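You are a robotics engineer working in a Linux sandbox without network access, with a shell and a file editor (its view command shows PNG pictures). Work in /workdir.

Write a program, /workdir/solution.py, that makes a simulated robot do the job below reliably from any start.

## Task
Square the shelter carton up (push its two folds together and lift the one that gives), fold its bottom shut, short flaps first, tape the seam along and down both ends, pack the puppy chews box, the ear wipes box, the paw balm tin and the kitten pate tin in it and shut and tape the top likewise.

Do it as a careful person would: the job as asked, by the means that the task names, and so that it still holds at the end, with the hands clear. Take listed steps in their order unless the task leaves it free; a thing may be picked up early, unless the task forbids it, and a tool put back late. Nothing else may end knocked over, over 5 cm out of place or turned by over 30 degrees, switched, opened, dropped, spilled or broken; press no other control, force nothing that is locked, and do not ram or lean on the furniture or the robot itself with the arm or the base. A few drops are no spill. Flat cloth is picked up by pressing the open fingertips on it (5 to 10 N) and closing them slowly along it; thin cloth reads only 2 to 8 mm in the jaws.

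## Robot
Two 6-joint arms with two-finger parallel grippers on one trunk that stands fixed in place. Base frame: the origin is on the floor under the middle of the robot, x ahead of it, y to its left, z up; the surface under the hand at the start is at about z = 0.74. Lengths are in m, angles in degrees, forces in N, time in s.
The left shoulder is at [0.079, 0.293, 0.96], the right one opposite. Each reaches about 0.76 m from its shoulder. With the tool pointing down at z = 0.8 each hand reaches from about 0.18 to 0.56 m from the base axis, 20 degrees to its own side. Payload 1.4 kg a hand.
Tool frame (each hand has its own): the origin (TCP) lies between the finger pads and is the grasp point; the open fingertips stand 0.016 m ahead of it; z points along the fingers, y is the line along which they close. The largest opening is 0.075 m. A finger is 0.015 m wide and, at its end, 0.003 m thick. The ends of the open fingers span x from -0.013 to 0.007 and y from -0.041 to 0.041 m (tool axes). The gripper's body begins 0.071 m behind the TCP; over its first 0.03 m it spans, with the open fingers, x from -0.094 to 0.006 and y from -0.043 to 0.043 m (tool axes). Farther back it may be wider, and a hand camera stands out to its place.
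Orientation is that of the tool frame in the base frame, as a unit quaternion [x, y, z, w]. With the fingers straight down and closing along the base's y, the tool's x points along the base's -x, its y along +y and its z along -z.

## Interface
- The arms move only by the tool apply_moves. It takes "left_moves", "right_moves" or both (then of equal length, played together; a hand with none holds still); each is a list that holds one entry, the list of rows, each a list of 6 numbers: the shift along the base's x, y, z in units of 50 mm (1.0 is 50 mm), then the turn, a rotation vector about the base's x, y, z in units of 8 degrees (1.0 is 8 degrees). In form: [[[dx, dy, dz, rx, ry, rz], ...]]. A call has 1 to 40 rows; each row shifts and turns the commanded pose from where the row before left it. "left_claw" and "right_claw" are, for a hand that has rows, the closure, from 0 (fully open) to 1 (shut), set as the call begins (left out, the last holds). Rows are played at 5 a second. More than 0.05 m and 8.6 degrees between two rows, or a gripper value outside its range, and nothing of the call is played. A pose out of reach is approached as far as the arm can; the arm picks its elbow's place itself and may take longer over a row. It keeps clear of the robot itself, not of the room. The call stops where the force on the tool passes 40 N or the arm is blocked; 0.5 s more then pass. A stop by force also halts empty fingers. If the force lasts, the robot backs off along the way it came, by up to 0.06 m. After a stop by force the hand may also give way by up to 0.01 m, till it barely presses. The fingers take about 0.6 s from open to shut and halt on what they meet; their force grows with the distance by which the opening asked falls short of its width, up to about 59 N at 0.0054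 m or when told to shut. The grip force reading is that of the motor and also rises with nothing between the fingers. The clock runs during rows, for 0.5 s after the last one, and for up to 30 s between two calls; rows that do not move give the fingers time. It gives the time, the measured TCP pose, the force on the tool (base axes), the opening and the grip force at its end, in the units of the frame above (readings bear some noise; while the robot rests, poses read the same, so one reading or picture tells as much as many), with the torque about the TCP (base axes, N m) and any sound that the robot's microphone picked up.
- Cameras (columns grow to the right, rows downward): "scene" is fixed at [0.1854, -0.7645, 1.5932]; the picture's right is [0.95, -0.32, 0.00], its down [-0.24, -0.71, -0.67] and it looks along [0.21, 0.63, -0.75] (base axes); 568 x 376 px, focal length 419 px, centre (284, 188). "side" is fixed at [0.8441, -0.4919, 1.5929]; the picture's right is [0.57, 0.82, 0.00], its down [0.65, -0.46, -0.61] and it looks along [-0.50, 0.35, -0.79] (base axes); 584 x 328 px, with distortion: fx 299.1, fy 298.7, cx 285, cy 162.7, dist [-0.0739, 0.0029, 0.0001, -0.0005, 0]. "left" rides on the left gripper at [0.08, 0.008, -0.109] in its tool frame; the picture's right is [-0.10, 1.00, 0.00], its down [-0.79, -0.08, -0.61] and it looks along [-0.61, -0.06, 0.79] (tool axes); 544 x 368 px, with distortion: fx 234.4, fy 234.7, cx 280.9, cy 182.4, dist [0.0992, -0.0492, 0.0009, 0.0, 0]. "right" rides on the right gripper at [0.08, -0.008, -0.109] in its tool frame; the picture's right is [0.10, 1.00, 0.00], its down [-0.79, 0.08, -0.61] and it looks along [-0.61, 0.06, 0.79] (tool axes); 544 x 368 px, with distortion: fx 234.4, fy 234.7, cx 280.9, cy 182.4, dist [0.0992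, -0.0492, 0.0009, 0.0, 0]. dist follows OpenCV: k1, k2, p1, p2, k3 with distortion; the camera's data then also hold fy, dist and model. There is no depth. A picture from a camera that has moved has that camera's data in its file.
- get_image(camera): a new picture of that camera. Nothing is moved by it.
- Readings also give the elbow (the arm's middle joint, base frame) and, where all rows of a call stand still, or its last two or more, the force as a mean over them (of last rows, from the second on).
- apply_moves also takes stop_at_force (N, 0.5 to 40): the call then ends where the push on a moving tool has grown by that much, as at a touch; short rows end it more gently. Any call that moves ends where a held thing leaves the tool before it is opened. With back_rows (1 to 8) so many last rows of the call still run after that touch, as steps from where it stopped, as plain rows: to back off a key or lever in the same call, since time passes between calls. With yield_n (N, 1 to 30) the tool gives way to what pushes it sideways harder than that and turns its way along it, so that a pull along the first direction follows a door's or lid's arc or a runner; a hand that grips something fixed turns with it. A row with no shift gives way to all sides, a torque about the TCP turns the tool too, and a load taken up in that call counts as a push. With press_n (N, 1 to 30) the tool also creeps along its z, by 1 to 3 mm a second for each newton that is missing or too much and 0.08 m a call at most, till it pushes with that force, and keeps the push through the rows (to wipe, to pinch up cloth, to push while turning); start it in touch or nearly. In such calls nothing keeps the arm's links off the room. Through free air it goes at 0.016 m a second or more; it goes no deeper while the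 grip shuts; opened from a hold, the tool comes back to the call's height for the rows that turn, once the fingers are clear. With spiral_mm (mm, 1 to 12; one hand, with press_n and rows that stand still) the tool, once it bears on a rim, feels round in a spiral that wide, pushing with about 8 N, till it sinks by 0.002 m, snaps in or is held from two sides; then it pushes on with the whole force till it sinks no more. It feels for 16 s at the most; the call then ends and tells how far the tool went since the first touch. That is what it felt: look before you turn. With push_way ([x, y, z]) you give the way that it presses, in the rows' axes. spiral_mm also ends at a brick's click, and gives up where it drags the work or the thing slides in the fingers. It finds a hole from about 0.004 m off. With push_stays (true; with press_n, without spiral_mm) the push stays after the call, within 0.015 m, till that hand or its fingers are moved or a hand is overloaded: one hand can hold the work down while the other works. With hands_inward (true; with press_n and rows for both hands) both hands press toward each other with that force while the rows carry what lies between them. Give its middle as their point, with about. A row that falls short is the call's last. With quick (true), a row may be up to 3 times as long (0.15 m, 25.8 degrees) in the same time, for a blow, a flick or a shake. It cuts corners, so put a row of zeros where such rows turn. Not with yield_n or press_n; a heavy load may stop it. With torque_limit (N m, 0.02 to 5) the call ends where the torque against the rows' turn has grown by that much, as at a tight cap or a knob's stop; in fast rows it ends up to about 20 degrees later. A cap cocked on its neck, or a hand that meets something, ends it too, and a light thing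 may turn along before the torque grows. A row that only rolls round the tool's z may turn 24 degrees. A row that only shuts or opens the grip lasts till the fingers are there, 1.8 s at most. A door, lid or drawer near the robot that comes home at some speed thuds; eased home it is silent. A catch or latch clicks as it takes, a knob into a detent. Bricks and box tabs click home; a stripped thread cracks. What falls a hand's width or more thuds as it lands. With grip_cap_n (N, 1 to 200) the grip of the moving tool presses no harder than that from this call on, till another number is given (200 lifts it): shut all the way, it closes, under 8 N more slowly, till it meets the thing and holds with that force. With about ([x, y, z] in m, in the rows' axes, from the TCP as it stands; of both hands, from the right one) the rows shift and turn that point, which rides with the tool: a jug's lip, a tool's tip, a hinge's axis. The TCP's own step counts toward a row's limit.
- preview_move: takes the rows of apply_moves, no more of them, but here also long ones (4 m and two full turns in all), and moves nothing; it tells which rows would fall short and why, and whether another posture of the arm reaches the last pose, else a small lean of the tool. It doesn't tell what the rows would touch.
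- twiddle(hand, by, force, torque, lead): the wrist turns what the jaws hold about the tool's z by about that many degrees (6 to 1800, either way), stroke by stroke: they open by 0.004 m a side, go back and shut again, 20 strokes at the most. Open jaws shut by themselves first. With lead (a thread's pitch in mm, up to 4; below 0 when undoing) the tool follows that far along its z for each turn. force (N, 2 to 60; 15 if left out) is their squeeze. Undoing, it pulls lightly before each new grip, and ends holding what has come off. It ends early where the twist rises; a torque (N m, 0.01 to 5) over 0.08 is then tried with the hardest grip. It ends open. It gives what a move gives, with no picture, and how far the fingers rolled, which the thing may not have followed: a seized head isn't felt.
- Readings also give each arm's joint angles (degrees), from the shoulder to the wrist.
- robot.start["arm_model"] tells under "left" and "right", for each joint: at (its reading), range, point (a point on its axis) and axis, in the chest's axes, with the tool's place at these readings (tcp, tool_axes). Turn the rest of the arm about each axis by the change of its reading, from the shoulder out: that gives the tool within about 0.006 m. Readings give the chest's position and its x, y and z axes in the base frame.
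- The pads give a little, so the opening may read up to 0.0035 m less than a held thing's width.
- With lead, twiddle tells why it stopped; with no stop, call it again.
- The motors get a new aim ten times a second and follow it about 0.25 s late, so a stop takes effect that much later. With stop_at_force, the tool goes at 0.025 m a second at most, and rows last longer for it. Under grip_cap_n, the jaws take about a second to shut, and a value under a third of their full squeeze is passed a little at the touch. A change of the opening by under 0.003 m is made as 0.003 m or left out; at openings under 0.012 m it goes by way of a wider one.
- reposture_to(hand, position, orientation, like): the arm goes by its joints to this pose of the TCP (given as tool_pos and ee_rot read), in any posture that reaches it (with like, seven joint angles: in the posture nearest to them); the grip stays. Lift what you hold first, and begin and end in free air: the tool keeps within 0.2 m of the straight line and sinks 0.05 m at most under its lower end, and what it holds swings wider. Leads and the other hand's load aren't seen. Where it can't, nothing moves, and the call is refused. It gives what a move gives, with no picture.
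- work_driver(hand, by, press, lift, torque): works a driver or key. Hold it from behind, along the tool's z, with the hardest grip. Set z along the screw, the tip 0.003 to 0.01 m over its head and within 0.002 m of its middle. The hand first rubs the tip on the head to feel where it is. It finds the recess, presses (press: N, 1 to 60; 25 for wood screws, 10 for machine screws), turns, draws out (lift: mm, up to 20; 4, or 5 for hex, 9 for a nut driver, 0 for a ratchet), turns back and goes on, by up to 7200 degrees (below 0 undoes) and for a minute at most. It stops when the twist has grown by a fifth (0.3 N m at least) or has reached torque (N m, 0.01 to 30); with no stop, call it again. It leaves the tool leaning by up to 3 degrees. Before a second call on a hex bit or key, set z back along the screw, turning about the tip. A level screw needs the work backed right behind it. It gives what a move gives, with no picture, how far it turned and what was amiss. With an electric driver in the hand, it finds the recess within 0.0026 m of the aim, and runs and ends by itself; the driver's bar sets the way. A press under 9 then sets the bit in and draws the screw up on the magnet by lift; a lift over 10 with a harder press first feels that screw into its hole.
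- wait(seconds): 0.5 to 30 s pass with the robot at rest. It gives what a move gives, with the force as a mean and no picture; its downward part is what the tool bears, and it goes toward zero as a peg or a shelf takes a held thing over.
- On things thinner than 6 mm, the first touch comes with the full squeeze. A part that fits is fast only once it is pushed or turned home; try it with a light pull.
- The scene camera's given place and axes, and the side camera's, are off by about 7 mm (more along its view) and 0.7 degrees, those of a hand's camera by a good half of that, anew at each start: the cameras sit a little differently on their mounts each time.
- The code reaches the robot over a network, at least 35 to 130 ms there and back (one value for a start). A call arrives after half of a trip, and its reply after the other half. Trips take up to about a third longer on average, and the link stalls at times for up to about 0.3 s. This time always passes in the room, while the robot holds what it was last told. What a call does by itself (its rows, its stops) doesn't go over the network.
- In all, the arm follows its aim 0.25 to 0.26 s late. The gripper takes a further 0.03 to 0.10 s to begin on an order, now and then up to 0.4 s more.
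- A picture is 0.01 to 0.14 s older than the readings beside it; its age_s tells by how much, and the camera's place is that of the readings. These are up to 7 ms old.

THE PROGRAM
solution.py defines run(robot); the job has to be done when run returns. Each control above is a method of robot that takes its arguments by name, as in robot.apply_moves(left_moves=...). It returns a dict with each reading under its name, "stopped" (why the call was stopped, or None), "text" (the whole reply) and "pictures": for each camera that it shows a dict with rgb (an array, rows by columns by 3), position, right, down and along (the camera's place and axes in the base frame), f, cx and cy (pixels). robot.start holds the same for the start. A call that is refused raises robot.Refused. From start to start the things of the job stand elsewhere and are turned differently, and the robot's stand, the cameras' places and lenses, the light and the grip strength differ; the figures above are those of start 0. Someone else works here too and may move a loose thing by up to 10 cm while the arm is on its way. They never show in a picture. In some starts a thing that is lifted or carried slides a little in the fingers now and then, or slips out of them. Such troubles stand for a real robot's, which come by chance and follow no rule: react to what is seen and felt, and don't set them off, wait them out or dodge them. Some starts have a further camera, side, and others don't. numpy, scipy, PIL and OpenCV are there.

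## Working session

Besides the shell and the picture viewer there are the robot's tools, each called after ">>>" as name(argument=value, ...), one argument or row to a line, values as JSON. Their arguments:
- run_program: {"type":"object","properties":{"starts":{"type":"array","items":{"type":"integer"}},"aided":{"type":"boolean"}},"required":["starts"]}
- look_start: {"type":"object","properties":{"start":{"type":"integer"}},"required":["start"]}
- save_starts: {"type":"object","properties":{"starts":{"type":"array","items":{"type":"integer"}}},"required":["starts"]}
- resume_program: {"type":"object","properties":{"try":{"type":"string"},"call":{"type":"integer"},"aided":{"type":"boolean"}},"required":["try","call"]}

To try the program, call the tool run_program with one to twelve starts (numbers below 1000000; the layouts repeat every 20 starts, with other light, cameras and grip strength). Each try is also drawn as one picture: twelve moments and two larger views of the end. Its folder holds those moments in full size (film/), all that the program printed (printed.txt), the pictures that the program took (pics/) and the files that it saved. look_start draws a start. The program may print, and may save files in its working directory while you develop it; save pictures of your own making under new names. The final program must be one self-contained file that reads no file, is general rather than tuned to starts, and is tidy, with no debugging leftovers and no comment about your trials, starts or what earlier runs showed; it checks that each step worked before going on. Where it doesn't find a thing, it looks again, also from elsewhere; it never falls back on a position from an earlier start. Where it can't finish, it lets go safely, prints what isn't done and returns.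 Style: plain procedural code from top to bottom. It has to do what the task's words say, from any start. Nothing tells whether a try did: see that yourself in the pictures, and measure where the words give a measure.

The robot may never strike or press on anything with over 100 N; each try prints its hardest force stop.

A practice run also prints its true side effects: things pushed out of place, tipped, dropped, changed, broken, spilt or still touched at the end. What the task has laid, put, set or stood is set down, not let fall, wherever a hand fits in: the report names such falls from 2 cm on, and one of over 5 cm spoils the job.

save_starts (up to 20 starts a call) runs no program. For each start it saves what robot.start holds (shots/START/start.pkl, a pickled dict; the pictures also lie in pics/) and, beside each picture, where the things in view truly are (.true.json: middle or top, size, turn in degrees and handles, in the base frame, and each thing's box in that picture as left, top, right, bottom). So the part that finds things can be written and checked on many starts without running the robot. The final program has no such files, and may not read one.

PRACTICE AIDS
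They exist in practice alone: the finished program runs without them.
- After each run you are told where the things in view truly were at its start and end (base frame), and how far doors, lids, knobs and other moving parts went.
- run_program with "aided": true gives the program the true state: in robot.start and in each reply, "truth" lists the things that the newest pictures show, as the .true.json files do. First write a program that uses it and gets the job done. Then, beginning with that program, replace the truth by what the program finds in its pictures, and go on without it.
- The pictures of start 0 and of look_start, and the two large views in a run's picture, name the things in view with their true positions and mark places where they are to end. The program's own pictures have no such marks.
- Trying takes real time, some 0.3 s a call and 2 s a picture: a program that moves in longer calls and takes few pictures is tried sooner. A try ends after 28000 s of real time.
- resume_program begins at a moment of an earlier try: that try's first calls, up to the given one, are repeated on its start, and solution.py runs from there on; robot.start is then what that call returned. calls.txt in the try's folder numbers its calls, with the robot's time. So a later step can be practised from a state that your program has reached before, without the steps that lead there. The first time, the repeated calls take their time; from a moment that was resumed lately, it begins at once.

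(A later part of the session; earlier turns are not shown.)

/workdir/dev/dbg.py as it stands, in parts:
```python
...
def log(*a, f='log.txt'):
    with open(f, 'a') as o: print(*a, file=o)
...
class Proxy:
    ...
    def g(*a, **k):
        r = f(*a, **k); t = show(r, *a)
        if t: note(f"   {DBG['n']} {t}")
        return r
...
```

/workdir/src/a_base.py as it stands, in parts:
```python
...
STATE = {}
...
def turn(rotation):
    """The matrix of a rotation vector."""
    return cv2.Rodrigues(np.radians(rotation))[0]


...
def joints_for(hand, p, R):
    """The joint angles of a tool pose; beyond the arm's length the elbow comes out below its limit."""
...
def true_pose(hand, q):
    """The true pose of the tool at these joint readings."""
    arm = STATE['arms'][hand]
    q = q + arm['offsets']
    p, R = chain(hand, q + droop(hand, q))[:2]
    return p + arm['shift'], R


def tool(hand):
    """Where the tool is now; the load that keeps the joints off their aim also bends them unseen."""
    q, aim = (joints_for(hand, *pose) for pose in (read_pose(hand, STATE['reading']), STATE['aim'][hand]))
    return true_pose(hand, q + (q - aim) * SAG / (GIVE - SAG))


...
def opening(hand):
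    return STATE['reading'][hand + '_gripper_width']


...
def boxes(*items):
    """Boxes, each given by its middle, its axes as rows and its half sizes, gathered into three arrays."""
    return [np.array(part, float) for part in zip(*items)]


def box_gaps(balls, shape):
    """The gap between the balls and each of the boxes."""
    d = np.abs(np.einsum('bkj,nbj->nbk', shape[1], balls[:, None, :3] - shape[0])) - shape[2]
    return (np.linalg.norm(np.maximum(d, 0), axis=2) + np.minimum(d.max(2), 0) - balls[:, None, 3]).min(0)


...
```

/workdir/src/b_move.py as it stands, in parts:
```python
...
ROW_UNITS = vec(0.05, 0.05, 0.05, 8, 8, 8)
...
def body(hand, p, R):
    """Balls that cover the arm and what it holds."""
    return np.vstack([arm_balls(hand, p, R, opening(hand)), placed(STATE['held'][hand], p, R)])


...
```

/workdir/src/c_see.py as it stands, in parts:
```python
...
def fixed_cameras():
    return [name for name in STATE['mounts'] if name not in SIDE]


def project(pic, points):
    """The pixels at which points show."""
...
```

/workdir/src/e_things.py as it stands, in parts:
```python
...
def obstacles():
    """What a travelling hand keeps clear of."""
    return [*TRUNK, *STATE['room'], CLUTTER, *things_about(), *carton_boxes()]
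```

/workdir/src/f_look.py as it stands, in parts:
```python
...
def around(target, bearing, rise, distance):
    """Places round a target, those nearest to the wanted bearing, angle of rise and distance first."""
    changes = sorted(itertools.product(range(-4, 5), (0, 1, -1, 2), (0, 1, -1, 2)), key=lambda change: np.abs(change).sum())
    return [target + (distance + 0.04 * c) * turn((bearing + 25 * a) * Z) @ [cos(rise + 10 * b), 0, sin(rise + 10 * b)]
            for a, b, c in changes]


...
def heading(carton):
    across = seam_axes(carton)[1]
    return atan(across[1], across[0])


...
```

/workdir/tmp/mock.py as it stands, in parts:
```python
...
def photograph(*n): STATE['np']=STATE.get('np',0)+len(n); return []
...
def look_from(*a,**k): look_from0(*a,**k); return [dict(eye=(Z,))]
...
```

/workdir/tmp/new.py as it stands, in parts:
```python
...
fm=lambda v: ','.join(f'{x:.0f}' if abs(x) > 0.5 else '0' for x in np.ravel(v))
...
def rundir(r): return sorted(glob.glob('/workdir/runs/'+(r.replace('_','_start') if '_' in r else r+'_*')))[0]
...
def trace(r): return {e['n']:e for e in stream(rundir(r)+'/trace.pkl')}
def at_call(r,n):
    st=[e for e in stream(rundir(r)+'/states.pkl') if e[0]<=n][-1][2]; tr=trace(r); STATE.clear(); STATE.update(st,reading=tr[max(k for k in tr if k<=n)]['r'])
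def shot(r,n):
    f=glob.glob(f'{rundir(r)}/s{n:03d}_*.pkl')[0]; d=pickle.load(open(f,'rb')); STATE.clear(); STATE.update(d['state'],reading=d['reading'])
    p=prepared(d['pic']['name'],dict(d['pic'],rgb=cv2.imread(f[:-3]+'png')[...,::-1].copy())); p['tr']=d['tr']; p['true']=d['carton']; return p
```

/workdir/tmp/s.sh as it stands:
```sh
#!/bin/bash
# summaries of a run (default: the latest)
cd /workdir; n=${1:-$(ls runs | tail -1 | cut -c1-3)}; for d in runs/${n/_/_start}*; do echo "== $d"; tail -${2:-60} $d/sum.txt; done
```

>>> run_program(
  starts=[1,3,6,7,8,12],
  aided=true,
)

```text
start 1: the program ran to its end; ended at 686 s after 313 calls; force stops 0; side effects: none; picture: runs/071_start1/film.png
truly, at the start (base frame, m): shelter carton middle [0.35, -0.124, 0.742], turned -125.0 degrees; puppy chews box middle [0.606, -0.095, 0.757], turned 137.0 degrees; shelter carton inside top [0.313, -0.099, 0.818], turned -125.0 degrees; ear wipes box middle [0.547, 0.02, 0.753], turned -105.0 degrees; paw balm tin middle [0.468, 0.097, 0.755], turned 69.0 degrees; kitten pate tin middle [0.505, -0.274, 0.757], turned 88.0 degrees; shelter carton back wall middle [0.264, -0.247, 0.751], turned to 178.0 degrees (shut 90.0, open 0.0); shelter carton back top flap middle [0.337, -0.298, 0.751], turned to 0.0 degrees (shut 90.0, open 0.0); shelter carton front top flap middle [0.423, -0.175, 0.742], turned to 0.0 degrees (shut 90.0, open 0.0); shelter carton back bottom flap middle [0.191, -0.196, 0.751], turned to 0.0 degrees (shut 90.0, open 0.0); shelter carton left wall middle [0.37, -0.095, 0.748], turned to 2.0 degrees (shut 90.0, open 0.0); shelter carton left top flap middle [0.44, -0.144, 0.748], turned to 0.0 degrees (shut 90.0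, open 0.0); shelter carton front bottom flap middle [0.277, -0.073, 0.742], turned to 0.0 degrees (shut 90.0, open 0.0); shelter carton left bottom flap middle [0.3, -0.047, 0.748], turned to 0.0 degrees (shut 90.0, open 0.0); wiring chart middle [0.607, -0.393, 0.873], turned 50.0 degrees; red tape gun middle [0.135, -0.513, 0.769], turned -19.0 degrees
truly, at the end (base frame, m): shelter carton middle [0.374, -0.213, 0.866], turned -38.0 degrees; puppy chews box middle [0.606, -0.095, 0.757], turned 137.0 degrees; shelter carton inside top [0.422, -0.153, 0.911], turned -38.0 degrees; ear wipes box middle [0.565, 0.081, 0.753], turned -104.0 degrees; paw balm tin middle [0.468, 0.097, 0.755], turned 69.0 degrees; kitten pate tin middle [0.324, -0.458, 0.757], turned 59.0 degrees; shelter carton right bottom flap middle [0.48, -0.198, 0.913], turned to 90.4 degrees (shut 90.0, open 0.0); shelter carton right wall middle [0.51, -0.222, 0.866], turned to 90.1 degrees (shut 90.0, open 0.0); shelter carton front bottom flap middle [0.398, -0.183, 0.917], turned to 90.3 degrees (shut 90.0, open 0.0); shelter carton back bottom flap middle [0.446, -0.122, 0.917], turned to 90.3 degrees (shut 90.0, open 0.0); shelter carton left bottom flap middle [0.364, -0.107, 0.913], turned to 90.4 degrees (shut 90.0, open 0.0); shelter carton back wall middle [0.469, -0.092, 0.866], turned to 89.9 degrees (shut 90.0, open 0.0); shelter carton right top flap middle [0.51, -0.222, 0.782], turned to 0.0 degrees (shut 90.0, open 0.0); shelter carton left wall middle [0.334, -0.083, 0.866], turned to 90.1 degrees (shut 90.0, open 0.0); shelter carton front top flap middle [0.374, -0.213, 0.778], turned to -0.4 degrees (shut 90.0, open 0.0); shelter carton back top flap middle [0.47, -0.092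, 0.778], turned to -0.9 degrees (shut 90.0, open 0.0)
truly, parts that move: shelter carton back wall turns from 90 (shut) to 0 (open) degrees: 178 at the start, 45 to 178 on the way, 89.9 at the end; shelter carton back top flap turns from 90 (shut) to 0 (open) degrees: 0 at the start, -3.8 to 2.7 on the way, -0.9 at the end; shelter carton front top flap turns from 90 (shut) to 0 (open) degrees: 0 at the start, -1.4 to 2.5 on the way, -0.4 at the end; shelter carton back bottom flap turns from 90 (shut) to 0 (open) degrees: 0 at the start, -1.5 to 90.7 on the way, 90.3 at the end; shelter carton left wall turns from 90 (shut) to 0 (open) degrees: 2 at the start, 2 to 135 on the way, 90.1 at the end; shelter carton left top flap turns from 90 (shut) to 0 (open) degrees: 0 at the start, 0 to 0 on the way, 0 at the end; shelter carton front bottom flap turns from 90 (shut) to 0 (open) degrees: 0 at the start, -1.5 to 90.7 on the way, 90.3 at the end; shelter carton left bottom flap turns from 90 (shut) to 0 (open) degrees: 0 at the start, 0 to 156.2 on the way, 90.4 at the end

start 3: the program ran to its end; ended at 1035 s after 481 calls; force stops 1, the hardest at 46 N; side effects: none; picture: runs/071_start3/film.png
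truly, at the start (base frame, m): shelter carton middle [0.4, -0.167, 0.742], turned -94.0 degrees; puppy chews box middle [0.404, 0.138, 0.757], turned -15.0 degrees; shelter carton inside top [0.356, -0.164, 0.818], turned -94.0 degrees; ear wipes box middle [0.523, -0.012, 0.753], turned -94.0 degrees; paw balm tin middle [0.52, 0.178, 0.755], turned -80.0 degrees; kitten pate tin middle [0.309, 0.133, 0.757], turned 27.0 degrees; shelter carton left bottom flap middle [0.318, -0.126, 0.748], turned to 0.0 degrees (shut 90.0, open 0.0); shelter carton left wall middle [0.402, -0.132, 0.748], turned to 2.0 degrees (shut 90.0, open 0.0); shelter carton front bottom flap middle [0.312, -0.161, 0.742], turned to 0.0 degrees (shut 90.0, open 0.0); shelter carton left top flap middle [0.487, -0.137, 0.748], turned to 0.0 degrees (shut 90.0, open 0.0); shelter carton front top flap middle [0.489, -0.173, 0.742], turned to 0.0 degrees (shut 90.0, open 0.0); shelter carton back bottom flap middle [0.302, -0.311, 0.751], turned to 0.0 degrees (shut 90.0, open 0.0); shelter carton back wall middle [0.391, -0.316, 0.751], turned to 178.0 degrees (shut 90.0, open 0.0); treat tube middle [0.336, 0.308, 0.781], turned -91.0 degrees; keeper cap middle [0.368, 0.447, 0.749], turned -101.0 degrees; shelter carton back top flap middle [0.479, -0.322, 0.751], turned to 0.0 degrees (shut 90.0, open 0.0)
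truly, at the end (base frame, m): shelter carton middle [0.474, -0.116, 0.792], turned -53.0 degrees; puppy chews box middle [0.413, -0.09, 0.764], turned 35.0 degrees; ear wipes box middle [0.464, -0.16, 0.759], turned -137.0 degrees; red tape gun middle [0.398, -0.573, 0.769], turned 2.0 degrees; shelter carton left top flap middle [0.369, -0.105, 0.839], turned to 90.8 degrees (shut 90.0, open 0.0); shelter carton left wall middle [0.346, -0.075, 0.792], turned to 89.5 degrees (shut 90.0, open 0.0); shelter carton back top flap middle [0.383, -0.188, 0.843], turned to 90.4 degrees (shut 90.0, open 0.0); shelter carton front top flap middle [0.444, -0.14, 0.843], turned to 90.4 degrees (shut 90.0, open 0.0); shelter carton left bottom flap middle [0.369, -0.105, 0.745], turned to 89.7 degrees (shut 90.0, open 0.0); shelter carton back wall middle [0.353, -0.211, 0.792], turned to 90.5 degrees (shut 90.0, open 0.0); shelter carton right top flap middle [0.458, -0.222, 0.839], turned to 90.9 degrees (shut 90.0, open 0.0); shelter carton back bottom flap middle [0.383, -0.188, 0.742], turned to 90.0 degrees (shut 90.0, open 0.0); shelter carton front bottom flap middle [0.444, -0.14, 0.742], turned to 90.0 degrees (shut 90.0, open 0.0); shelter carton right wall middle [0.481, -0.253, 0.792], turned to 89.5 degrees (shut 90.0, open 0.0); leaflet middle [0.669, -0.486, 0.873], turned -94.0 degrees; treat tube middle [0.336, 0.308, 0.781], turned -91.0 degrees
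truly, parts that move: shelter carton left bottom flap turns from 90 (shut) to 0 (open) degrees: 0 at the start, 0 to 155.1 on the way, 89.7 at the end; shelter carton left wall turns from 90 (shut) to 0 (open) degrees: 2 at the start, 2 to 135 on the way, 89.5 at the end; shelter carton front bottom flap turns from 90 (shut) to 0 (open) degrees: 0 at the start, 0 to 90.4 on the way, 90 at the end; shelter carton left top flap turns from 90 (shut) to 0 (open) degrees: 0 at the start, -2.2 to 138.6 on the way, 90.8 at the end; shelter carton front top flap turns from 90 (shut) to 0 (open) degrees: 0 at the start, -0.3 to 90.4 on the way, 90.4 at the end; shelter carton back bottom flap turns from 90 (shut) to 0 (open) degrees: 0 at the start, 0 to 90.3 on the way, 90 at the end; shelter carton back wall turns from 90 (shut) to 0 (open) degrees: 178 at the start, 45 to 178 on the way, 90.5 at the end; shelter carton back top flap turns from 90 (shut) to 0 (open) degrees: 0 at the start, -0.4 to 90.4 on the way, 90.4 at the end

start 6: the program ran to its end; ended at 1370 s after 645 calls; force stops 0; side effects: none; picture: runs/071_start6/film.png
truly, at the start (base frame, m): shelter carton middle [0.301, -0.112, 0.742], turned -93.0 degrees; puppy chews box middle [0.237, 0.051, 0.757], turned 89.0 degrees; shelter carton inside top [0.257, -0.11, 0.818], turned -93.0 degrees; ear wipes box middle [0.4, 0.222, 0.753], turned -54.0 degrees; paw balm tin middle [0.203, 0.237, 0.755], turned -23.0 degrees; kitten pate tin middle [0.334, 0.127, 0.757], turned 6.0 degrees; shelter carton left wall middle [0.303, -0.077, 0.748], turned to 2.0 degrees (shut 90.0, open 0.0); shelter carton left top flap middle [0.388, -0.081, 0.748], turned to 0.0 degrees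 (shut 90.0, open 0.0); shelter carton left bottom flap middle [0.218, -0.073, 0.748], turned to 0.0 degrees (shut 90.0, open 0.0); shelter carton front top flap middle [0.39, -0.116, 0.742], turned to 0.0 degrees (shut 90.0, open 0.0); shelter carton front bottom flap middle [0.213, -0.108, 0.742], turned to 0.0 degrees (shut 90.0, open 0.0); shelter carton back wall middle [0.294, -0.261, 0.751], turned to 178.0 degrees (shut 90.0, open 0.0); shelter carton back top flap middle [0.383, -0.266, 0.751], turned to 0.0 degrees (shut 90.0, open 0.0); shelter carton back bottom flap middle [0.205, -0.257, 0.751], turned to 0.0 degrees (shut 90.0, open 0.0); treat tube middle [0.355, 0.356, 0.781], turned -86.0 degrees; treat tube middle [0.246, 0.366, 0.781], turned -89.0 degrees
truly, at the end (base frame, m): shelter carton middle [0.413, -0.132, 0.792], turned -61.0 degrees; puppy chews box middle [0.36, -0.123, 0.764], turned -151.0 degrees; shelter carton inside top [0.346, -0.169, 0.748], turned -61.0 degrees; ear wipes box middle [0.408, -0.187, 0.76], turned 29.0 degrees; paw balm tin middle [0.3, -0.162, 0.761], turned 36.0 degrees; kitten pate tin middle [0.341, -0.2, 0.763], turned -145.0 degrees; red tape gun middle [0.319, -0.438, 0.769], turned 7.0 degrees; shelter carton left top flap middle [0.31, -0.105, 0.839], turned to 90.0 degrees (shut 90.0, open 0.0); shelter carton left wall middle [0.291, -0.072, 0.792], turned to 89.4 degrees (shut 90.0, open 0.0); shelter carton back top flap middle [0.312, -0.189, 0.843], turned to 90.3 degrees (shut 90.0, open 0.0); shelter carton front top flap middle [0.379, -0.151, 0.843], turned to 90.3 degrees (shut 90.0, open 0.0); shelter carton right wall middle [0.4, -0.268, 0.792], turned to 89.4 degrees (shut 90.0,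 open 0.0); shelter carton left bottom flap middle [0.31, -0.105, 0.745], turned to 89.7 degrees (shut 90.0, open 0.0); shelter carton right top flap middle [0.381, -0.234, 0.839], turned to 90.2 degrees (shut 90.0, open 0.0); shelter carton back wall middle [0.279, -0.208, 0.792], turned to 90.6 degrees (shut 90.0, open 0.0); shelter carton back bottom flap middle [0.312, -0.189, 0.742], turned to 90.0 degrees (shut 90.0, open 0.0)
truly, parts that move: shelter carton left wall turns from 90 (shut) to 0 (open) degrees: 2 at the start, 2 to 135 on the way, 89.4 at the end; shelter carton left top flap turns from 90 (shut) to 0 (open) degrees: 0 at the start, -1.5 to 138.7 on the way, 90 at the end; shelter carton left bottom flap turns from 90 (shut) to 0 (open) degrees: 0 at the start, 0 to 155.2 on the way, 89.7 at the end; shelter carton front top flap turns from 90 (shut) to 0 (open) degrees: 0 at the start, -0.7 to 90.3 on the way, 90.3 at the end; shelter carton front bottom flap turns from 90 (shut) to 0 (open) degrees: 0 at the start, -0.1 to 90.4 on the way, 90 at the end; shelter carton back wall turns from 90 (shut) to 0 (open) degrees: 178 at the start, 45 to 178 on the way, 90.6 at the end; shelter carton back top flap turns from 90 (shut) to 0 (open) degrees: 0 at the start, 0 to 90.4 on the way, 90.3 at the end; shelter carton back bottom flap turns from 90 (shut) to 0 (open) degrees: 0 at the start, 0 to 90.4 on the way, 90 at the end
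The tape holds the top shut, but part of the seam still looks bare.

start 7: the program ran to its end; ended at 1161 s after 558 calls; force stops 0; side effects: none; picture: runs/071_start7/film.png
truly, at the start (base frame, m): shelter carton middle [0.516, -0.138, 0.742], turned -97.0 degrees; puppy chews box middle [0.479, 0.075, 0.757], turned -114.0 degrees; shelter carton inside top [0.472, -0.133, 0.818], turned -97.0 degrees; ear wipes box middle [0.486, 0.164, 0.753], turned -105.0 degrees; paw balm tin middle [0.602, 0.156, 0.755], turned -83.0 degrees; kitten pate tin middle [0.584, 0.04, 0.757], turned 65.0 degrees; shelter carton front bottom flap middle [0.428, -0.128, 0.742], turned to 0.0 degrees (shut 90.0, open 0.0); shelter carton left bottom flap middle [0.436, -0.094, 0.748], turned to 0.0 degrees (shut 90.0, open 0.0); shelter carton back bottom flap middle [0.411, -0.277, 0.751], turned to 0.0 degrees (shut 90.0, open 0.0); shelter carton left wall middle [0.52, -0.103, 0.748], turned to 2.0 degrees (shut 90.0, open 0.0); shelter carton back wall middle [0.499, -0.287, 0.751], turned to 178.0 degrees (shut 90.0, open 0.0); treat tube middle [0.49, 0.347, 0.781], turned -90.0 degrees; shelter carton left top flap middle [0.605, -0.113, 0.748], turned to 0.0 degrees (shut 90.0, open 0.0); shelter carton front top flap middle [0.605, -0.148, 0.742], turned to 0.0 degrees (shut 90.0, open 0.0); shelter carton back top flap middle [0.588, -0.297, 0.751], turned to 0.0 degrees (shut 90.0, open 0.0); keeper cap middle [0.519, 0.486, 0.749], turned -100.0 degrees
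truly, at the end (base frame, m): shelter carton middle [0.547, -0.136, 0.792], turned -53.0 degrees; puppy chews box middle [0.484, -0.115, 0.764], turned 32.0 degrees; shelter carton inside top [0.486, -0.183, 0.748], turned -53.0 degrees; ear wipes box middle [0.544, -0.192, 0.76], turned -151.0 degrees; paw balm tin middle [0.443, -0.18, 0.761], turned 167.0 degrees; kitten pate tin middle [0.483, -0.219, 0.763], turned -12.0 degrees; red tape gun middle [0.545, -0.486, 0.769], turned 2.0 degrees; shelter carton left top flap middle [0.443, -0.125, 0.839], turned to 90.0 degrees (shut 90.0, open 0.0); shelter carton left wall middle [0.419, -0.095, 0.792], turned to 88.5 degrees (shut 90.0, open 0.0); shelter carton back top flap middle [0.457, -0.209, 0.843], turned to 90.3 degrees (shut 90.0, open 0.0); shelter carton front top flap middle [0.517, -0.159, 0.843], turned to 90.3 degrees (shut 90.0, open 0.0); shelter carton left bottom flap middle [0.443, -0.125, 0.745], turned to 89.7 degrees (shut 90.0, open 0.0); shelter carton back wall middle [0.427, -0.232, 0.792], turned to 91.5 degrees (shut 90.0, open 0.0); shelter carton right wall middle [0.554, -0.273, 0.792], turned to 88.5 degrees (shut 90.0, open 0.0); shelter carton right top flap middle [0.53, -0.243, 0.839], turned to 90.1 degrees (shut 90.0, open 0.0); shelter carton back bottom flap middle [0.457, -0.209, 0.742], turned to 90.0 degrees (shut 90.0, open 0.0)
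truly, parts that move: shelter carton front bottom flap turns from 90 (shut) to 0 (open) degrees: 0 at the start, -1.5 to 90.3 on the way, 90.1 at the end; shelter carton left bottom flap turns from 90 (shut) to 0 (open) degrees: 0 at the start, 0 to 156 on the way, 89.7 at the end; shelter carton back bottom flap turns from 90 (shut) to 0 (open) degrees: 0 at the start, -1.1 to 90.3 on the way, 90 at the end; shelter carton left wall turns from 90 (shut) to 0 (open) degrees: 2 at the start, 2 to 135 on the way, 88.5 at the end; shelter carton back wall turns from 90 (shut) to 0 (open) degrees: 178 at the start, 45 to 178 on the way, 91.5 at the end; shelter carton left top flap turns from 90 (shut) to 0 (open) degrees: 0 at the start, -4 to 138.7 on the way, 90 at the end; shelter carton front top flap turns from 90 (shut) to 0 (open) degrees: 0 at the start, -3.4 to 90.4 on the way, 90.3 at the end; shelter carton back top flap turns from 90 (shut) to 0 (open) degrees: 0 at the start, -1.1 to 90.4 on the way, 90.3 at the end

start 8: the program ran to its end; ended at 789 s after 373 calls; force stops 0; side effects: none; picture: runs/071_start8/film.png
truly, at the start (base frame, m): shelter carton middle [0.333, -0.142, 0.742], turned -89.0 degrees; puppy chews box middle [0.199, 0.058, 0.757], turned 163.0 degrees; shelter carton inside top [0.288, -0.143, 0.818], turned -89.0 degrees; ear wipes box middle [0.359, 0.176, 0.753], turned 116.0 degrees; paw balm tin middle [0.311, 0.051, 0.755], turned -9.0 degrees; kitten pate tin middle [0.407, 0.045, 0.757], turned -16.0 degrees; shelter carton back wall middle [0.336, -0.292, 0.751], turned to 178.0 degrees (shut 90.0, open 0.0); shelter carton left wall middle [0.332, -0.107, 0.748], turned to 2.0 degrees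 (shut 90.0, open 0.0); shelter carton front top flap middle [0.422, -0.141, 0.742], turned to 0.0 degrees (shut 90.0, open 0.0); shelter carton back top flap middle [0.425, -0.29, 0.751], turned to 0.0 degrees (shut 90.0, open 0.0); shelter carton front bottom flap middle [0.244, -0.144, 0.742], turned to 0.0 degrees (shut 90.0, open 0.0); shelter carton back bottom flap middle [0.247, -0.294, 0.751], turned to 0.0 degrees (shut 90.0, open 0.0); shelter carton left top flap middle [0.417, -0.106, 0.748], turned to 0.0 degrees (shut 90.0, open 0.0); shelter carton left bottom flap middle [0.247, -0.109, 0.748], turned to 0.0 degrees (shut 90.0, open 0.0); treat tube middle [0.322, 0.353, 0.781], turned -82.0 degrees; treat tube middle [0.212, 0.355, 0.781], turned -85.0 degrees
truly, at the end (base frame, m): shelter carton middle [0.43, -0.216, 0.792], turned -77.0 degrees; puppy chews box middle [0.166, 0.066, 0.757], turned 159.0 degrees; ear wipes box middle [0.364, 0.198, 0.753], turned 176.0 degrees; paw balm tin middle [0.405, 0.061, 0.755], turned -9.0 degrees; kitten pate tin middle [0.281, 0.196, 0.757], turned -46.0 degrees; treat tube middle [0.432, 0.336, 0.781], turned -96.0 degrees; treat tube middle [0.322, 0.353, 0.781], turned -82.0 degrees; treat tube middle [0.212, 0.355, 0.781], turned -85.0 degrees; leaflet middle [0.6, 0.3, 0.873], turned 92.0 degrees; shelter carton right top flap middle [0.38, -0.343, 0.877], turned to -0.4 degrees (shut 90.0, open 0.0); red tape gun middle [0.348, -0.577, 0.769], turned 21.0 degrees; shelter carton left wall middle [0.331, -0.124, 0.792], turned to 89.1 degrees (shut 90.0, open 0.0); shelter carton left top flap middle [0.331, -0.124, 0.877], turned to -0.7 degrees (shut 90.0, open 0.0); keeper cap middle [0.231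, 0.496, 0.749], turned -95.0 degrees; wiring chart middle [0.609, -0.053, 0.873], turned 92.0 degrees; shelter carton back top flap middle [0.282, -0.251, 0.881], turned to 1.3 degrees (shut 90.0, open 0.0)
truly, parts that move: shelter carton back wall turns from 90 (shut) to 0 (open) degrees: 178 at the start, 45 to 178 on the way, 90.9 at the end; shelter carton left wall turns from 90 (shut) to 0 (open) degrees: 2 at the start, 2 to 135 on the way, 89.1 at the end; shelter carton front top flap turns from 90 (shut) to 0 (open) degrees: 0 at the start, -2 to 3 on the way, 1 at the end; shelter carton back top flap turns from 90 (shut) to 0 (open) degrees: 0 at the start, -0.1 to 3 on the way, 1.3 at the end; shelter carton front bottom flap turns from 90 (shut) to 0 (open) degrees: 0 at the start, 0 to 90.4 on the way, 90.2 at the end; shelter carton back bottom flap turns from 90 (shut) to 0 (open) degrees: 0 at the start, 0 to 90.3 on the way, 90.2 at the end; shelter carton left top flap turns from 90 (shut) to 0 (open) degrees: 0 at the start, -0.7 to 0 on the way, -0.7 at the end; shelter carton left bottom flap turns from 90 (shut) to 0 (open) degrees: 0 at the start, 0 to 155.4 on the way, 89.9 at the end

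start 12: the program ran to its end; ended at 1094 s after 517 calls; force stops 0; side effects: none; picture: runs/071_start12/film.png
truly, at the start (base frame, m): shelter carton middle [0.483, -0.15, 0.742], turned -98.0 degrees; puppy chews box middle [0.399, 0.021, 0.757], turned -103.0 degrees; shelter carton inside top [0.439, -0.143, 0.818], turned -98.0 degrees; ear wipes box middle [0.539, 0.104, 0.753], turned 135.0 degrees; paw balm tin middle [0.563, 0.212, 0.755], turned 3.0 degrees; kitten pate tin middle [0.629, 0.002, 0.757], turned 51.0 degrees; keeper cap middle [0.494, 0.476, 0.749], turned -101.0 degrees; treat tube middle [0.462, 0.337, 0.781], turned -91.0 degrees; shelter carton front bottom flap middle [0.395, -0.137, 0.742], turned to 0.0 degrees (shut 90.0, open 0.0); shelter carton left bottom flap middle [0.404, -0.103, 0.748], turned to 0.0 degrees (shut 90.0, open 0.0); shelter carton back bottom flap middle [0.374, -0.285, 0.751], turned to 0.0 degrees (shut 90.0, open 0.0); shelter carton left wall middle [0.488, -0.115, 0.748], turned to 2.0 degrees (shut 90.0, open 0.0); treat tube middle [0.571, 0.325, 0.781], turned -88.0 degrees; shelter carton back wall middle [0.462, -0.298, 0.751], turned to 178.0 degrees (shut 90.0, open 0.0); spinner base middle [0.638, 0.571, 0.756], turned -94.0 degrees; shelter carton left top flap middle [0.572, -0.127, 0.748], turned to 0.0 degrees (shut 90.0, open 0.0)
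truly, at the end (base frame, m): shelter carton middle [0.502, -0.118, 0.792], turned -51.0 degrees; puppy chews box middle [0.448, -0.102, 0.764], turned 36.0 degrees; ear wipes box middle [0.499, -0.166, 0.76], turned -141.0 degrees; paw balm tin middle [0.405, -0.161, 0.761], turned -171.0 degrees; kitten pate tin middle [0.436, -0.196, 0.775], turned -65.0 degrees; red tape gun middle [0.513, -0.522, 0.769], turned 2.0 degrees; shelter carton left top flap middle [0.397, -0.109, 0.839], turned to 90.0 degrees (shut 90.0, open 0.0); shelter carton back top flap middle [0.413, -0.191, 0.843], turned to 90.3 degrees (shut 90.0, open 0.0); shelter carton front top flap middle [0.472, -0.142, 0.843], turned to 90.3 degrees (shut 90.0, open 0.0); shelter carton left wall middle [0.373, -0.079, 0.792], turned to 89.3 degrees (shut 90.0, open 0.0); shelter carton back wall middle [0.383, -0.215, 0.792], turned to 90.7 degrees (shut 90.0, open 0.0); shelter carton right top flap middle [0.488, -0.224, 0.839], turned to 90.0 degrees (shut 90.0, open 0.0); shelter carton left bottom flap middle [0.397, -0.109, 0.745], turned to 89.7 degrees (shut 90.0, open 0.0); shelter carton right wall middle [0.512, -0.254, 0.792], turned to 89.3 degrees (shut 90.0, open 0.0); leaflet middle [0.792, -0.461, 0.873], turned -93.0 degrees
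truly, parts that move: shelter carton front bottom flap turns from 90 (shut) to 0 (open) degrees: 0 at the start, 0 to 90.4 on the way, 90.1 at the end; shelter carton left bottom flap turns from 90 (shut) to 0 (open) degrees: 0 at the start, 0 to 155.2 on the way, 89.7 at the end; shelter carton back bottom flap turns from 90 (shut) to 0 (open) degrees: 0 at the start, 0 to 90.3 on the way, 90.1 at the end; shelter carton left wall turns from 90 (shut) to 0 (open) degrees: 2 at the start, 2 to 135 on the way, 89.3 at the end; shelter carton back wall turns from 90 (shut) to 0 (open) degrees: 178 at the start, 45 to 178 on the way, 90.7 at the end; shelter carton left top flap turns from 90 (shut) to 0 (open) degrees: 0 at the start, -4.3 to 138.6 on the way, 90 at the end; shelter carton front top flap turns from 90 (shut) to 0 (open) degrees: 0 at the start, -0.4 to 90.3 on the way, 90.3 at the end; shelter carton back top flap turns from 90 (shut) to 0 (open) degrees: 0 at the start, -0.2 to 90.3 on the way, 90.3 at the end
```

```bash
cd /workdir; tmp/s.sh | cut -c1-200
```

```text
== runs/071_start1
[0@0]   37 calibrated 0.75 look 0.00 err -5,-1,0
[1@43][2@53][3@53]   66 spot pate 0.45 err -5,-1 a0
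[4@73]   78 look 0.60 err -4,-1,-1 y0 s-0 f0,0,0,0 TRUE C 307,-186,746 y-35 p0 r0 s2 b0,0,0,0 t0,0,0,0
[5@112][6@134][7@144][8@156][9@176]   191 gauge 3,-1,7,9,12 -> 3,-1,8,9,12
   246 bare 16
   261 gauge 3,0,8,12,17 -> -2,-1,2,1,0
[10@313]FAIL @313 NoPosture('no posture to tip the carton') choose:437<tip_over:1638<attempt:1957
== runs/071_start12
[0@0]   37 calibrated 0.76 look 0.00 err -1,-2,0
[1@43][2@53][3@53][4@63]   118 look 0.52 err 1,-2,0 y0 s0 f1,-1,-1,-1 TRUE C 454,-174,817 y-5 p-0 r-0 s80 b0,0,0,0 t0,0,0,0
[5@118]   140 look 0.56 err 1,-4,0 y-0 s-0 f-1,1,2,0 TRUE C 438,-168,866 y0 p-90 r-0 s90 b0,0,0,0 t1,0,0,0
[6@140][7@150][8@162][9@182]   197 gauge 2,-3,4,2,0 -> 0,-3,-2,-2,-2
[10@247][11@269][12@291]   297 spot chews 0.52 err -1,-1 a0
[13@306][14@330]   349 pick balm right 440,-12,0 False
   *360 pack carton moved -5,9,-1 y-4
[15@362]   367 spot pate 0.49 err -2,0 a0
   375 DISPLACED 0.94
[16@394][17@406][18@418][19@438]   453 gauge 1,-3,4,2,-1 -> 0,-3,-3,-3,-2
   505 look 0.56 err -2,-3,4 y1 s0 f8,3,0,2 TRUE C 443,-167,792 y39 p90 r0 s89 b90,90,90,90 t90,90,90,90
[20@507]END @517 t1094
== runs/071_start3
[0@0]   37 calibrated 0.78 look 0.00 err 0,-7,0
[1@43]   45 spot gun 0.79 err 2,-9 a1
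[2@53][3@53][4@63][5@102][6@124][7@134][8@146][9@166]   179 gauge -2,-6,-4,-3,-2 -> 1,-6,-1,-1,-1
[10@226]   248 look 0.59 err 1,-5,0 y-0 s-0 f-2,7,1,1 TRUE C 409,-165,818 y7 p180 r0 s90 b90,90,90,90 t1,1,0,0
[11@248][12@270]   !285 travel stopped: stopped in row 26 (right hand): the force on the tool passed 
[13@297]   *321 pack wipes slid 8,-5,-6
[14@324][15@350][16@366][17@378][18@390][19@410]   423 gauge 0,-6,-2,-2,-3 -> 1,-6,-1,-2,-3
[20@471]END @481 t1035
== runs/071_start6
[0@0]   37 calibrated 0.76 look 0.00 err -2,-3,0
[1@43][2@53][3@53][4@63][5@101][6@123][7@133][8@145][9@165]   178 gauge 0,-3,0,-2,-5 -> 0,-3,4,2,0
[10@229][11@271][12@293]   *315 pack carton moved 14,9,-1 y6
[13@317]   330 DISPLACED 0.76
   *347 pack wipes slid 3,4,-12
   *347 pack carton moved 8,2,0 y4
[14@349]   362 DISPLACED 0.73
[15@381][16@396][17@408][18@420][19@440]   455 gauge 1,-2,2,-1,-5 -> 0,-2,1,0,-2
   506 bare 4
   519 gauge -3,-2,2,-1,-5 -> 0,-3,2,1,-1
   571 bare 4
   584 gauge -2,-2,0,-3,-6 -> 1,-2,2,1,0
   635 bare 4
[20@635]END @645 t1370
== runs/071_start7
[0@0]   37 calibrated 0.73 look 0.00 err -1,5,0
   43 spot wipes 0.85 err -3,9 a0
   43 spot balm 0.86 err -5,10 a0
[1@43][2@53][3@53]   56 spot chews 0.70 err 10,9 a-0
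   65 spot pate 0.73 err 10,7 a0
[4@72]   122 look 0.55 err 1,5,0 y-0 s-0 f0,-1,1,-1 TRUE C 482,-157,818 y-5 p-0 r-0 s81 b0,0,0,0 t0,0,0,0
[5@122]   149 look 0.55 err 1,4,0 y-0 s-0 f-1,0,-1,-1 TRUE C 482,-179,866 y2 p-90 r-0 s88 b0,0,0,0 t1,0,0,0
[6@149]   160 look 0.57 err -1,5,0 y0 s-0 f0,-1,-12,-14 TRUE C 482,-181,866 y1 p-90 r0 s87 b-2,-1,98,98 t1,0,0,0
[7@160][8@172][9@192]   203 gauge 0,-1,-3,-4,-5 -> 3,-1,8,8,8
[10@253][11@275][12@297]   302 spot pate 0.40 err -6,5 a0
   313 spot chews 0.38 err 4,9 a-1
   *317 travel chews slid -6,-10,-8
[13@321]   326 spot wipes 0.80 err -4,11 a1
   *343 pack wipes slid -5,10,-4
[14@345]   348 spot balm 0.83 err 6,10 a0
   350 spot balm 0.82 err 7,9 a0
   *365 travel balm slid 9,7,-5
   *367 pack carton moved -6,8,-1 y-4
[15@369]   372 spot pate 0.82 err -6,11 a0
   374 spot pate 0.64 err -5,10 a0
   382 DISPLACED 0.90
   390 spot pate 0.85 err 2,9 a0
   393 spot pate 0.81 err 1,11 a0
   *397 travel pate slid -11,5,-2
[16@401][17@413][18@425][19@485]   498 gauge 1,0,-5,-6,-7 -> 4,-1,11,12,13
[20@548]END @558 t1161
== runs/071_start8
[0@0]   37 calibrated 0.80 look 0.00 err -1,-1,0
[1@43][2@53][3@53][4@63][5@99][6@121][7@131][8@143][9@163]   176 gauge -3,-4,0,-1,-2 -> 1,-4,2,1,-1
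[10@223][11@265][12@287]   *292 travel carton moved 3,-64,0 y12
   297 pick chews right 163,0,-28 False
   307 pick chews right 162,-10,-28 False
   317 pick chews right 161,-10,-28 False
   327 pick chews right 160,-10,-28 False
   337 pick chews right 159,10,-28 False
   340 spot chews 0.48 err -3,-4 a-4
   342 spot puppy chews box FAILED
   347 spot balm 0.43 err 0,2 a0
FAIL @373 NoPosture('no way to move the puppy chews box') bring_within_reach:1266<pack:1281<attempt:1957
```

```bash
cd /workdir
cat > tmp/tv.py <<'E'
"""tv.py RUN CALL: gaps along the rows of a call, by the true carton"""
exec(open('/workdir/tmp/new.py').read())
for a in sys.argv[1:]:
    r,n=a.split(':'); n=int(n); tr=trace(r); e=tr[n]; at_call(r,n); c=STATE['carton']; at_call(r,n-1); STATE['carton']=c; h='left' if 'left_moves' in e['k'] else 'right'; p,R=STATE['aim'][h]; o=[]
    L={int(l.split()[0]):l.strip() for l in open(rundir(r)+'/log.txt') if l[0].isdigit()}; print(L[max(k for k in L if k<n)][:75],'->',L[n][:75],'noted',fm(c['middle']*1000),fm(heading(c)))
    for row in np.array(e['k'][h+'_moves'][0])*ROW_UNITS:
        p,R=p+row[:3],turn(row[3:])@R; P=true_pose(h,joints_for(h,p,R)); g=box_gaps(body(h,*P),boxes(*obstacles())); o.append(f'{fm(P[0]*100)}:{g.min()*1000:.0f}#{g.argmin()-len(g)+12}')
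    print(' '.join(o[::2]+o[-1:]))
E
python3 tmp/tv.py 071_3:285 071_8:292 071_7:365
```

```text
284 travel |l 241,580,1058 F0,-2,-1 | C 411,-164,792 y1 p90 r-0 s90 b90,90, -> 285 travel |r 299,17,852 F-1,1,1 w73 | C 411,-169,792 y1 p90 r0 s90 b90,90, noted 412,-169,794 0
27,-56,107:79#-20 31,-51,107:79#-20 35,-46,107:79#-20 37,-40,107:79#-20 38,-33,107:79#-20 38,-27,107:79#-20 37,-20,108:79#-20 35,-14,108:79#-20 31,-9,108:79#-20 30,-5,105:78#-20 31,-1,100:76#-20 30,1,93:56#5 29,3,87:28#8 28,4,83:31#8
291 travel |l 249,568,1050 F0,-1,-1 | C 352,-169,792 y0 p90 r-0 s89 b90,90, -> 292 travel |r 225,50,808 F-1,-2,1 w73 | C 355,-233,792 y13 p90 r-0 s89 b90, noted 351,-170,792 0
27,-55,107:79#-20 32,-51,106:79#-20 37,-46,105:78#-20 40,-41,104:78#-20 42,-34,103:78#-20 43,-27,102:77#-20 43,-20,101:77#-20 41,-13,100:75#2 38,-8,98:54#8 36,-3,94:25#8 32,0,90:32#8 28,3,86:19#5 23,5,82:3#5 23,5,82:3#5
364 pick |r 417,42,803 F2,1,-1 -> 365 travel |r 480,-141,951 F0,-1,-1 | C 483,-179,792 y-1 p90 r-0 s87 b90,90 noted 484,-175,792 -2
42,4,83:22#8 42,4,86:36#8 43,4,89:51#8 43,3,92:62#8 43,3,95:64#-14 44,2,98:66#-14 44,1,101:68#-14 44,-1,102:69#-14 45,-3,101:69#8 46,-5,100:54#8 47,-9,99:40#8 48,-13,98:42#8 48,-15,97:52#5
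```

```bash
cd /workdir; cat > dev/x_pic.py <<'E'
def EXTRA():
    photograph(*fixed_cameras()); p = tool('right')[0] + 0.08 * Z
    for b in (60, 110): look_from('left', p, around(p, b, 15, 0.3), up=Z)
E
python3 build.py 0 dev/x_pic.py from=071_3 call=285 first=5
```

```text
resume 071_start3 call 285
```

>>> resume_program(
  try="071_start3",
  call=285,
  aided=true,
)

```text
start 3: the program ran to its end; ended at 595 s after 6 calls; force stops 1, the hardest at 46 N; side effects: none; picture: runs/072_start3/film.png
truly, at the start (base frame, m): shelter carton middle [0.4, -0.167, 0.742], turned -94.0 degrees; puppy chews box middle [0.404, 0.138, 0.757], turned -15.0 degrees; shelter carton inside top [0.356, -0.164, 0.818], turned -94.0 degrees; ear wipes box middle [0.523, -0.012, 0.753], turned -94.0 degrees; paw balm tin middle [0.52, 0.178, 0.755], turned -80.0 degrees; kitten pate tin middle [0.309, 0.133, 0.757], turned 27.0 degrees; shelter carton left bottom flap middle [0.318, -0.126, 0.748], turned to 0.0 degrees (shut 90.0, open 0.0); shelter carton left wall middle [0.402, -0.132, 0.748], turned to 2.0 degrees (shut 90.0, open 0.0); shelter carton front bottom flap middle [0.312, -0.161, 0.742], turned to 0.0 degrees (shut 90.0, open 0.0); shelter carton left top flap middle [0.487, -0.137, 0.748], turned to 0.0 degrees (shut 90.0, open 0.0); shelter carton front top flap middle [0.489, -0.173, 0.742], turned to 0.0 degrees (shut 90.0, open 0.0); shelter carton back bottom flap middle [0.302, -0.311, 0.751], turned to 0.0 degrees (shut 90.0, open 0.0); shelter carton back wall middle [0.391, -0.316, 0.751], turned to 178.0 degrees (shut 90.0, open 0.0); treat tube middle [0.336, 0.308, 0.781], turned -91.0 degrees; keeper cap middle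 [0.368, 0.447, 0.749], turned -101.0 degrees; shelter carton back top flap middle [0.479, -0.322, 0.751], turned to 0.0 degrees (shut 90.0, open 0.0)
truly, at the end (base frame, m): shelter carton middle [0.488, -0.167, 0.792], turned -89.0 degrees; puppy chews box middle [0.28, 0.046, 0.757], turned 75.0 degrees; ear wipes box middle [0.381, 0.043, 0.753], turned -34.0 degrees; paw balm tin middle [0.52, 0.178, 0.755], turned -80.0 degrees; kitten pate tin middle [0.309, 0.133, 0.757], turned 27.0 degrees; shelter carton left top flap middle [0.409, -0.058, 0.877], turned to 1.3 degrees (shut 90.0, open 0.0); shelter carton left wall middle [0.409, -0.057, 0.792], turned to 89.5 degrees (shut 90.0, open 0.0); shelter carton back top flap middle [0.335, -0.171, 0.881], turned to 1.3 degrees (shut 90.0, open 0.0); shelter carton left bottom flap middle [0.41, -0.096, 0.746], turned to 89.9 degrees (shut 90.0, open 0.0); shelter carton back wall middle [0.335, -0.171, 0.792], turned to 90.5 degrees (shut 90.0, open 0.0); shelter carton front top flap middle [0.488, -0.167, 0.881], turned to 0.9 degrees (shut 90.0, open 0.0); treat tube middle [0.336, 0.308, 0.781], turned -91.0 degrees; shelter carton front bottom flap middle [0.45, -0.168, 0.742], turned to 90.2 degrees (shut 90.0, open 0.0); treat tube middle [0.445, 0.296, 0.781], turned -88.0 degrees; shelter carton right bottom flap middle [0.413, -0.243, 0.746], turned to 89.9 degrees (shut 90.0, open 0.0); shelter carton right top flap middle [0.414, -0.281, 0.877], turned to -0.0 degrees (shut 90.0, open 0.0)
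truly, parts that move: shelter carton left bottom flap turns from 90 (shut) to 0 (open) degrees: 0 at the start, 0 to 155.1 on the way, 89.9 at the end; shelter carton left wall turns from 90 (shut) to 0 (open) degrees: 2 at the start, 2 to 135 on the way, 89.5 at the end; shelter carton front bottom flap turns from 90 (shut) to 0 (open) degrees: 0 at the start, 0 to 90.4 on the way, 90.2 at the end; shelter carton left top flap turns from 90 (shut) to 0 (open) degrees: 0 at the start, 0 to 1.3 on the way, 1.3 at the end; shelter carton front top flap turns from 90 (shut) to 0 (open) degrees: 0 at the start, -0.3 to 2.7 on the way, 0.9 at the end; shelter carton back bottom flap turns from 90 (shut) to 0 (open) degrees: 0 at the start, 0 to 90.3 on the way, 90.2 at the end; shelter carton back wall turns from 90 (shut) to 0 (open) degrees: 178 at the start, 45 to 178 on the way, 90.5 at the end; shelter carton back top flap turns from 90 (shut) to 0 (open) degrees: 0 at the start, -0.5 to 2.9 on the way, 1.3 at the end
```

```bash
cd /workdir; cat > tmp/ov.py <<'E'
"""ov.py RUN n n ..: pictures with the right arm's balls"""
exec(open('/workdir/tmp/new.py').read())
ims=[]
for n in sys.argv[2:]:
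    pic=shot(sys.argv[1],int(n)); im=pic['rgb'][...,::-1].copy(); m=np.zeros(im.shape[:2],np.uint8)
    for b in body('right',*tool('right')):
        d=(b[:3]-pic['eye'][0])@pic['eye'][1][:,2]
        if d>0.05: cv2.circle(m,tuple(project(pic,b[:3]).astype(int).tolist()),int(round(b[3]*pic['f']/d)),1,-1)
    im=(255*(im/255)**.7).astype(np.uint8); cv2.drawContours(im,cv2.findContours(m,cv2.RETR_EXTERNAL,1)[0],-1,(0,0,255),1)
    u,v=project(pic,tool('right')[0]+.1*Z).astype(int); ims.append(cv2.resize(cv2.copyMakeBorder(im,300,300,300,300,0)[v+170:v+430,u+170:u+430],(390,390),interpolation=cv2.INTER_CUBIC))
cv2.imwrite('/workdir/tmp/m.png',np.hstack(ims))
E
tmp/s.sh; N=$(ls runs/072*/s*.png | xargs -n1 basename | cut -c2-4 | tr '\n' ' '); ls runs/072*/s*.png | xargs -n1 basename; python3 tmp/ov.py 072_3 $(echo $N | awk '{print $1, $(NF-1), $NF}')
```

```text
== runs/072_start3
END @291 t595
s286_scene.png
s287_side.png
s289_left.png
s291_left.png
```

View /workdir/tmp/m.png

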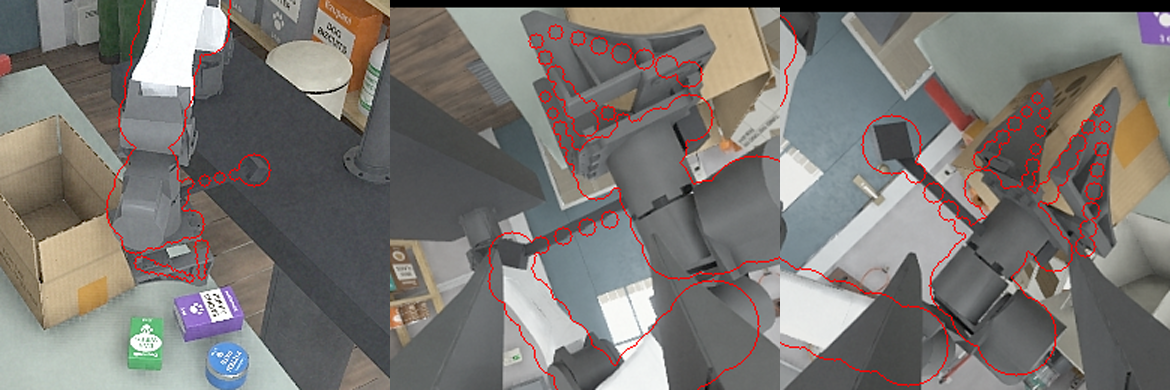

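```bash
cd /workdir; cat > tmp/t.py <<'E'
exec(open('/workdir/tmp/new.py').read())
ims=[]
for r,n in (('072_3',289),('072_3',291),('062_2',56)):
    pic=shot(r,n); p,R=tool('right'); w=opening('right'); u,v=project(pic,p+R@[-.04,0,-.04]).astype(int); S=2.2 if n>99 else 1.0; H=int(175/S)
    im=cv2.copyMakeBorder(pic['rgb'][...,::-1],300,300,300,300,0)[v+300-H:v+300+H,u+300-H:u+300+H]; im=(255*(im/255)**.6).astype(np.uint8); im=cv2.resize(im,(350,350),interpolation=cv2.INTER_CUBIC)
    px=lambda P: ((project(pic,p+np.array(P)@R.T)-[u-H,v-H])*175/H).astype(np.int32)
    for s in (-1,1):
        a,b=s*(w/2),s*(w/2+.036)
        for P in ([(.007,a,.016),(-.013,a,.016),(-.09,a,-.068),(-.09,b,-.068),(.004,b,-.068),(.004,a,-.068)],[(.007,a,.016),(.004,b,-.068)],[(-.013,a,.016),(-.09,b,-.068)]): cv2.polylines(im,[px(P)],True,(0,0,255),1)
    ims.append(im)
cv2.imwrite('tmp/m.png',np.hstack(ims))
E
python3 tmp/t.py
```

```text
(no output)
```

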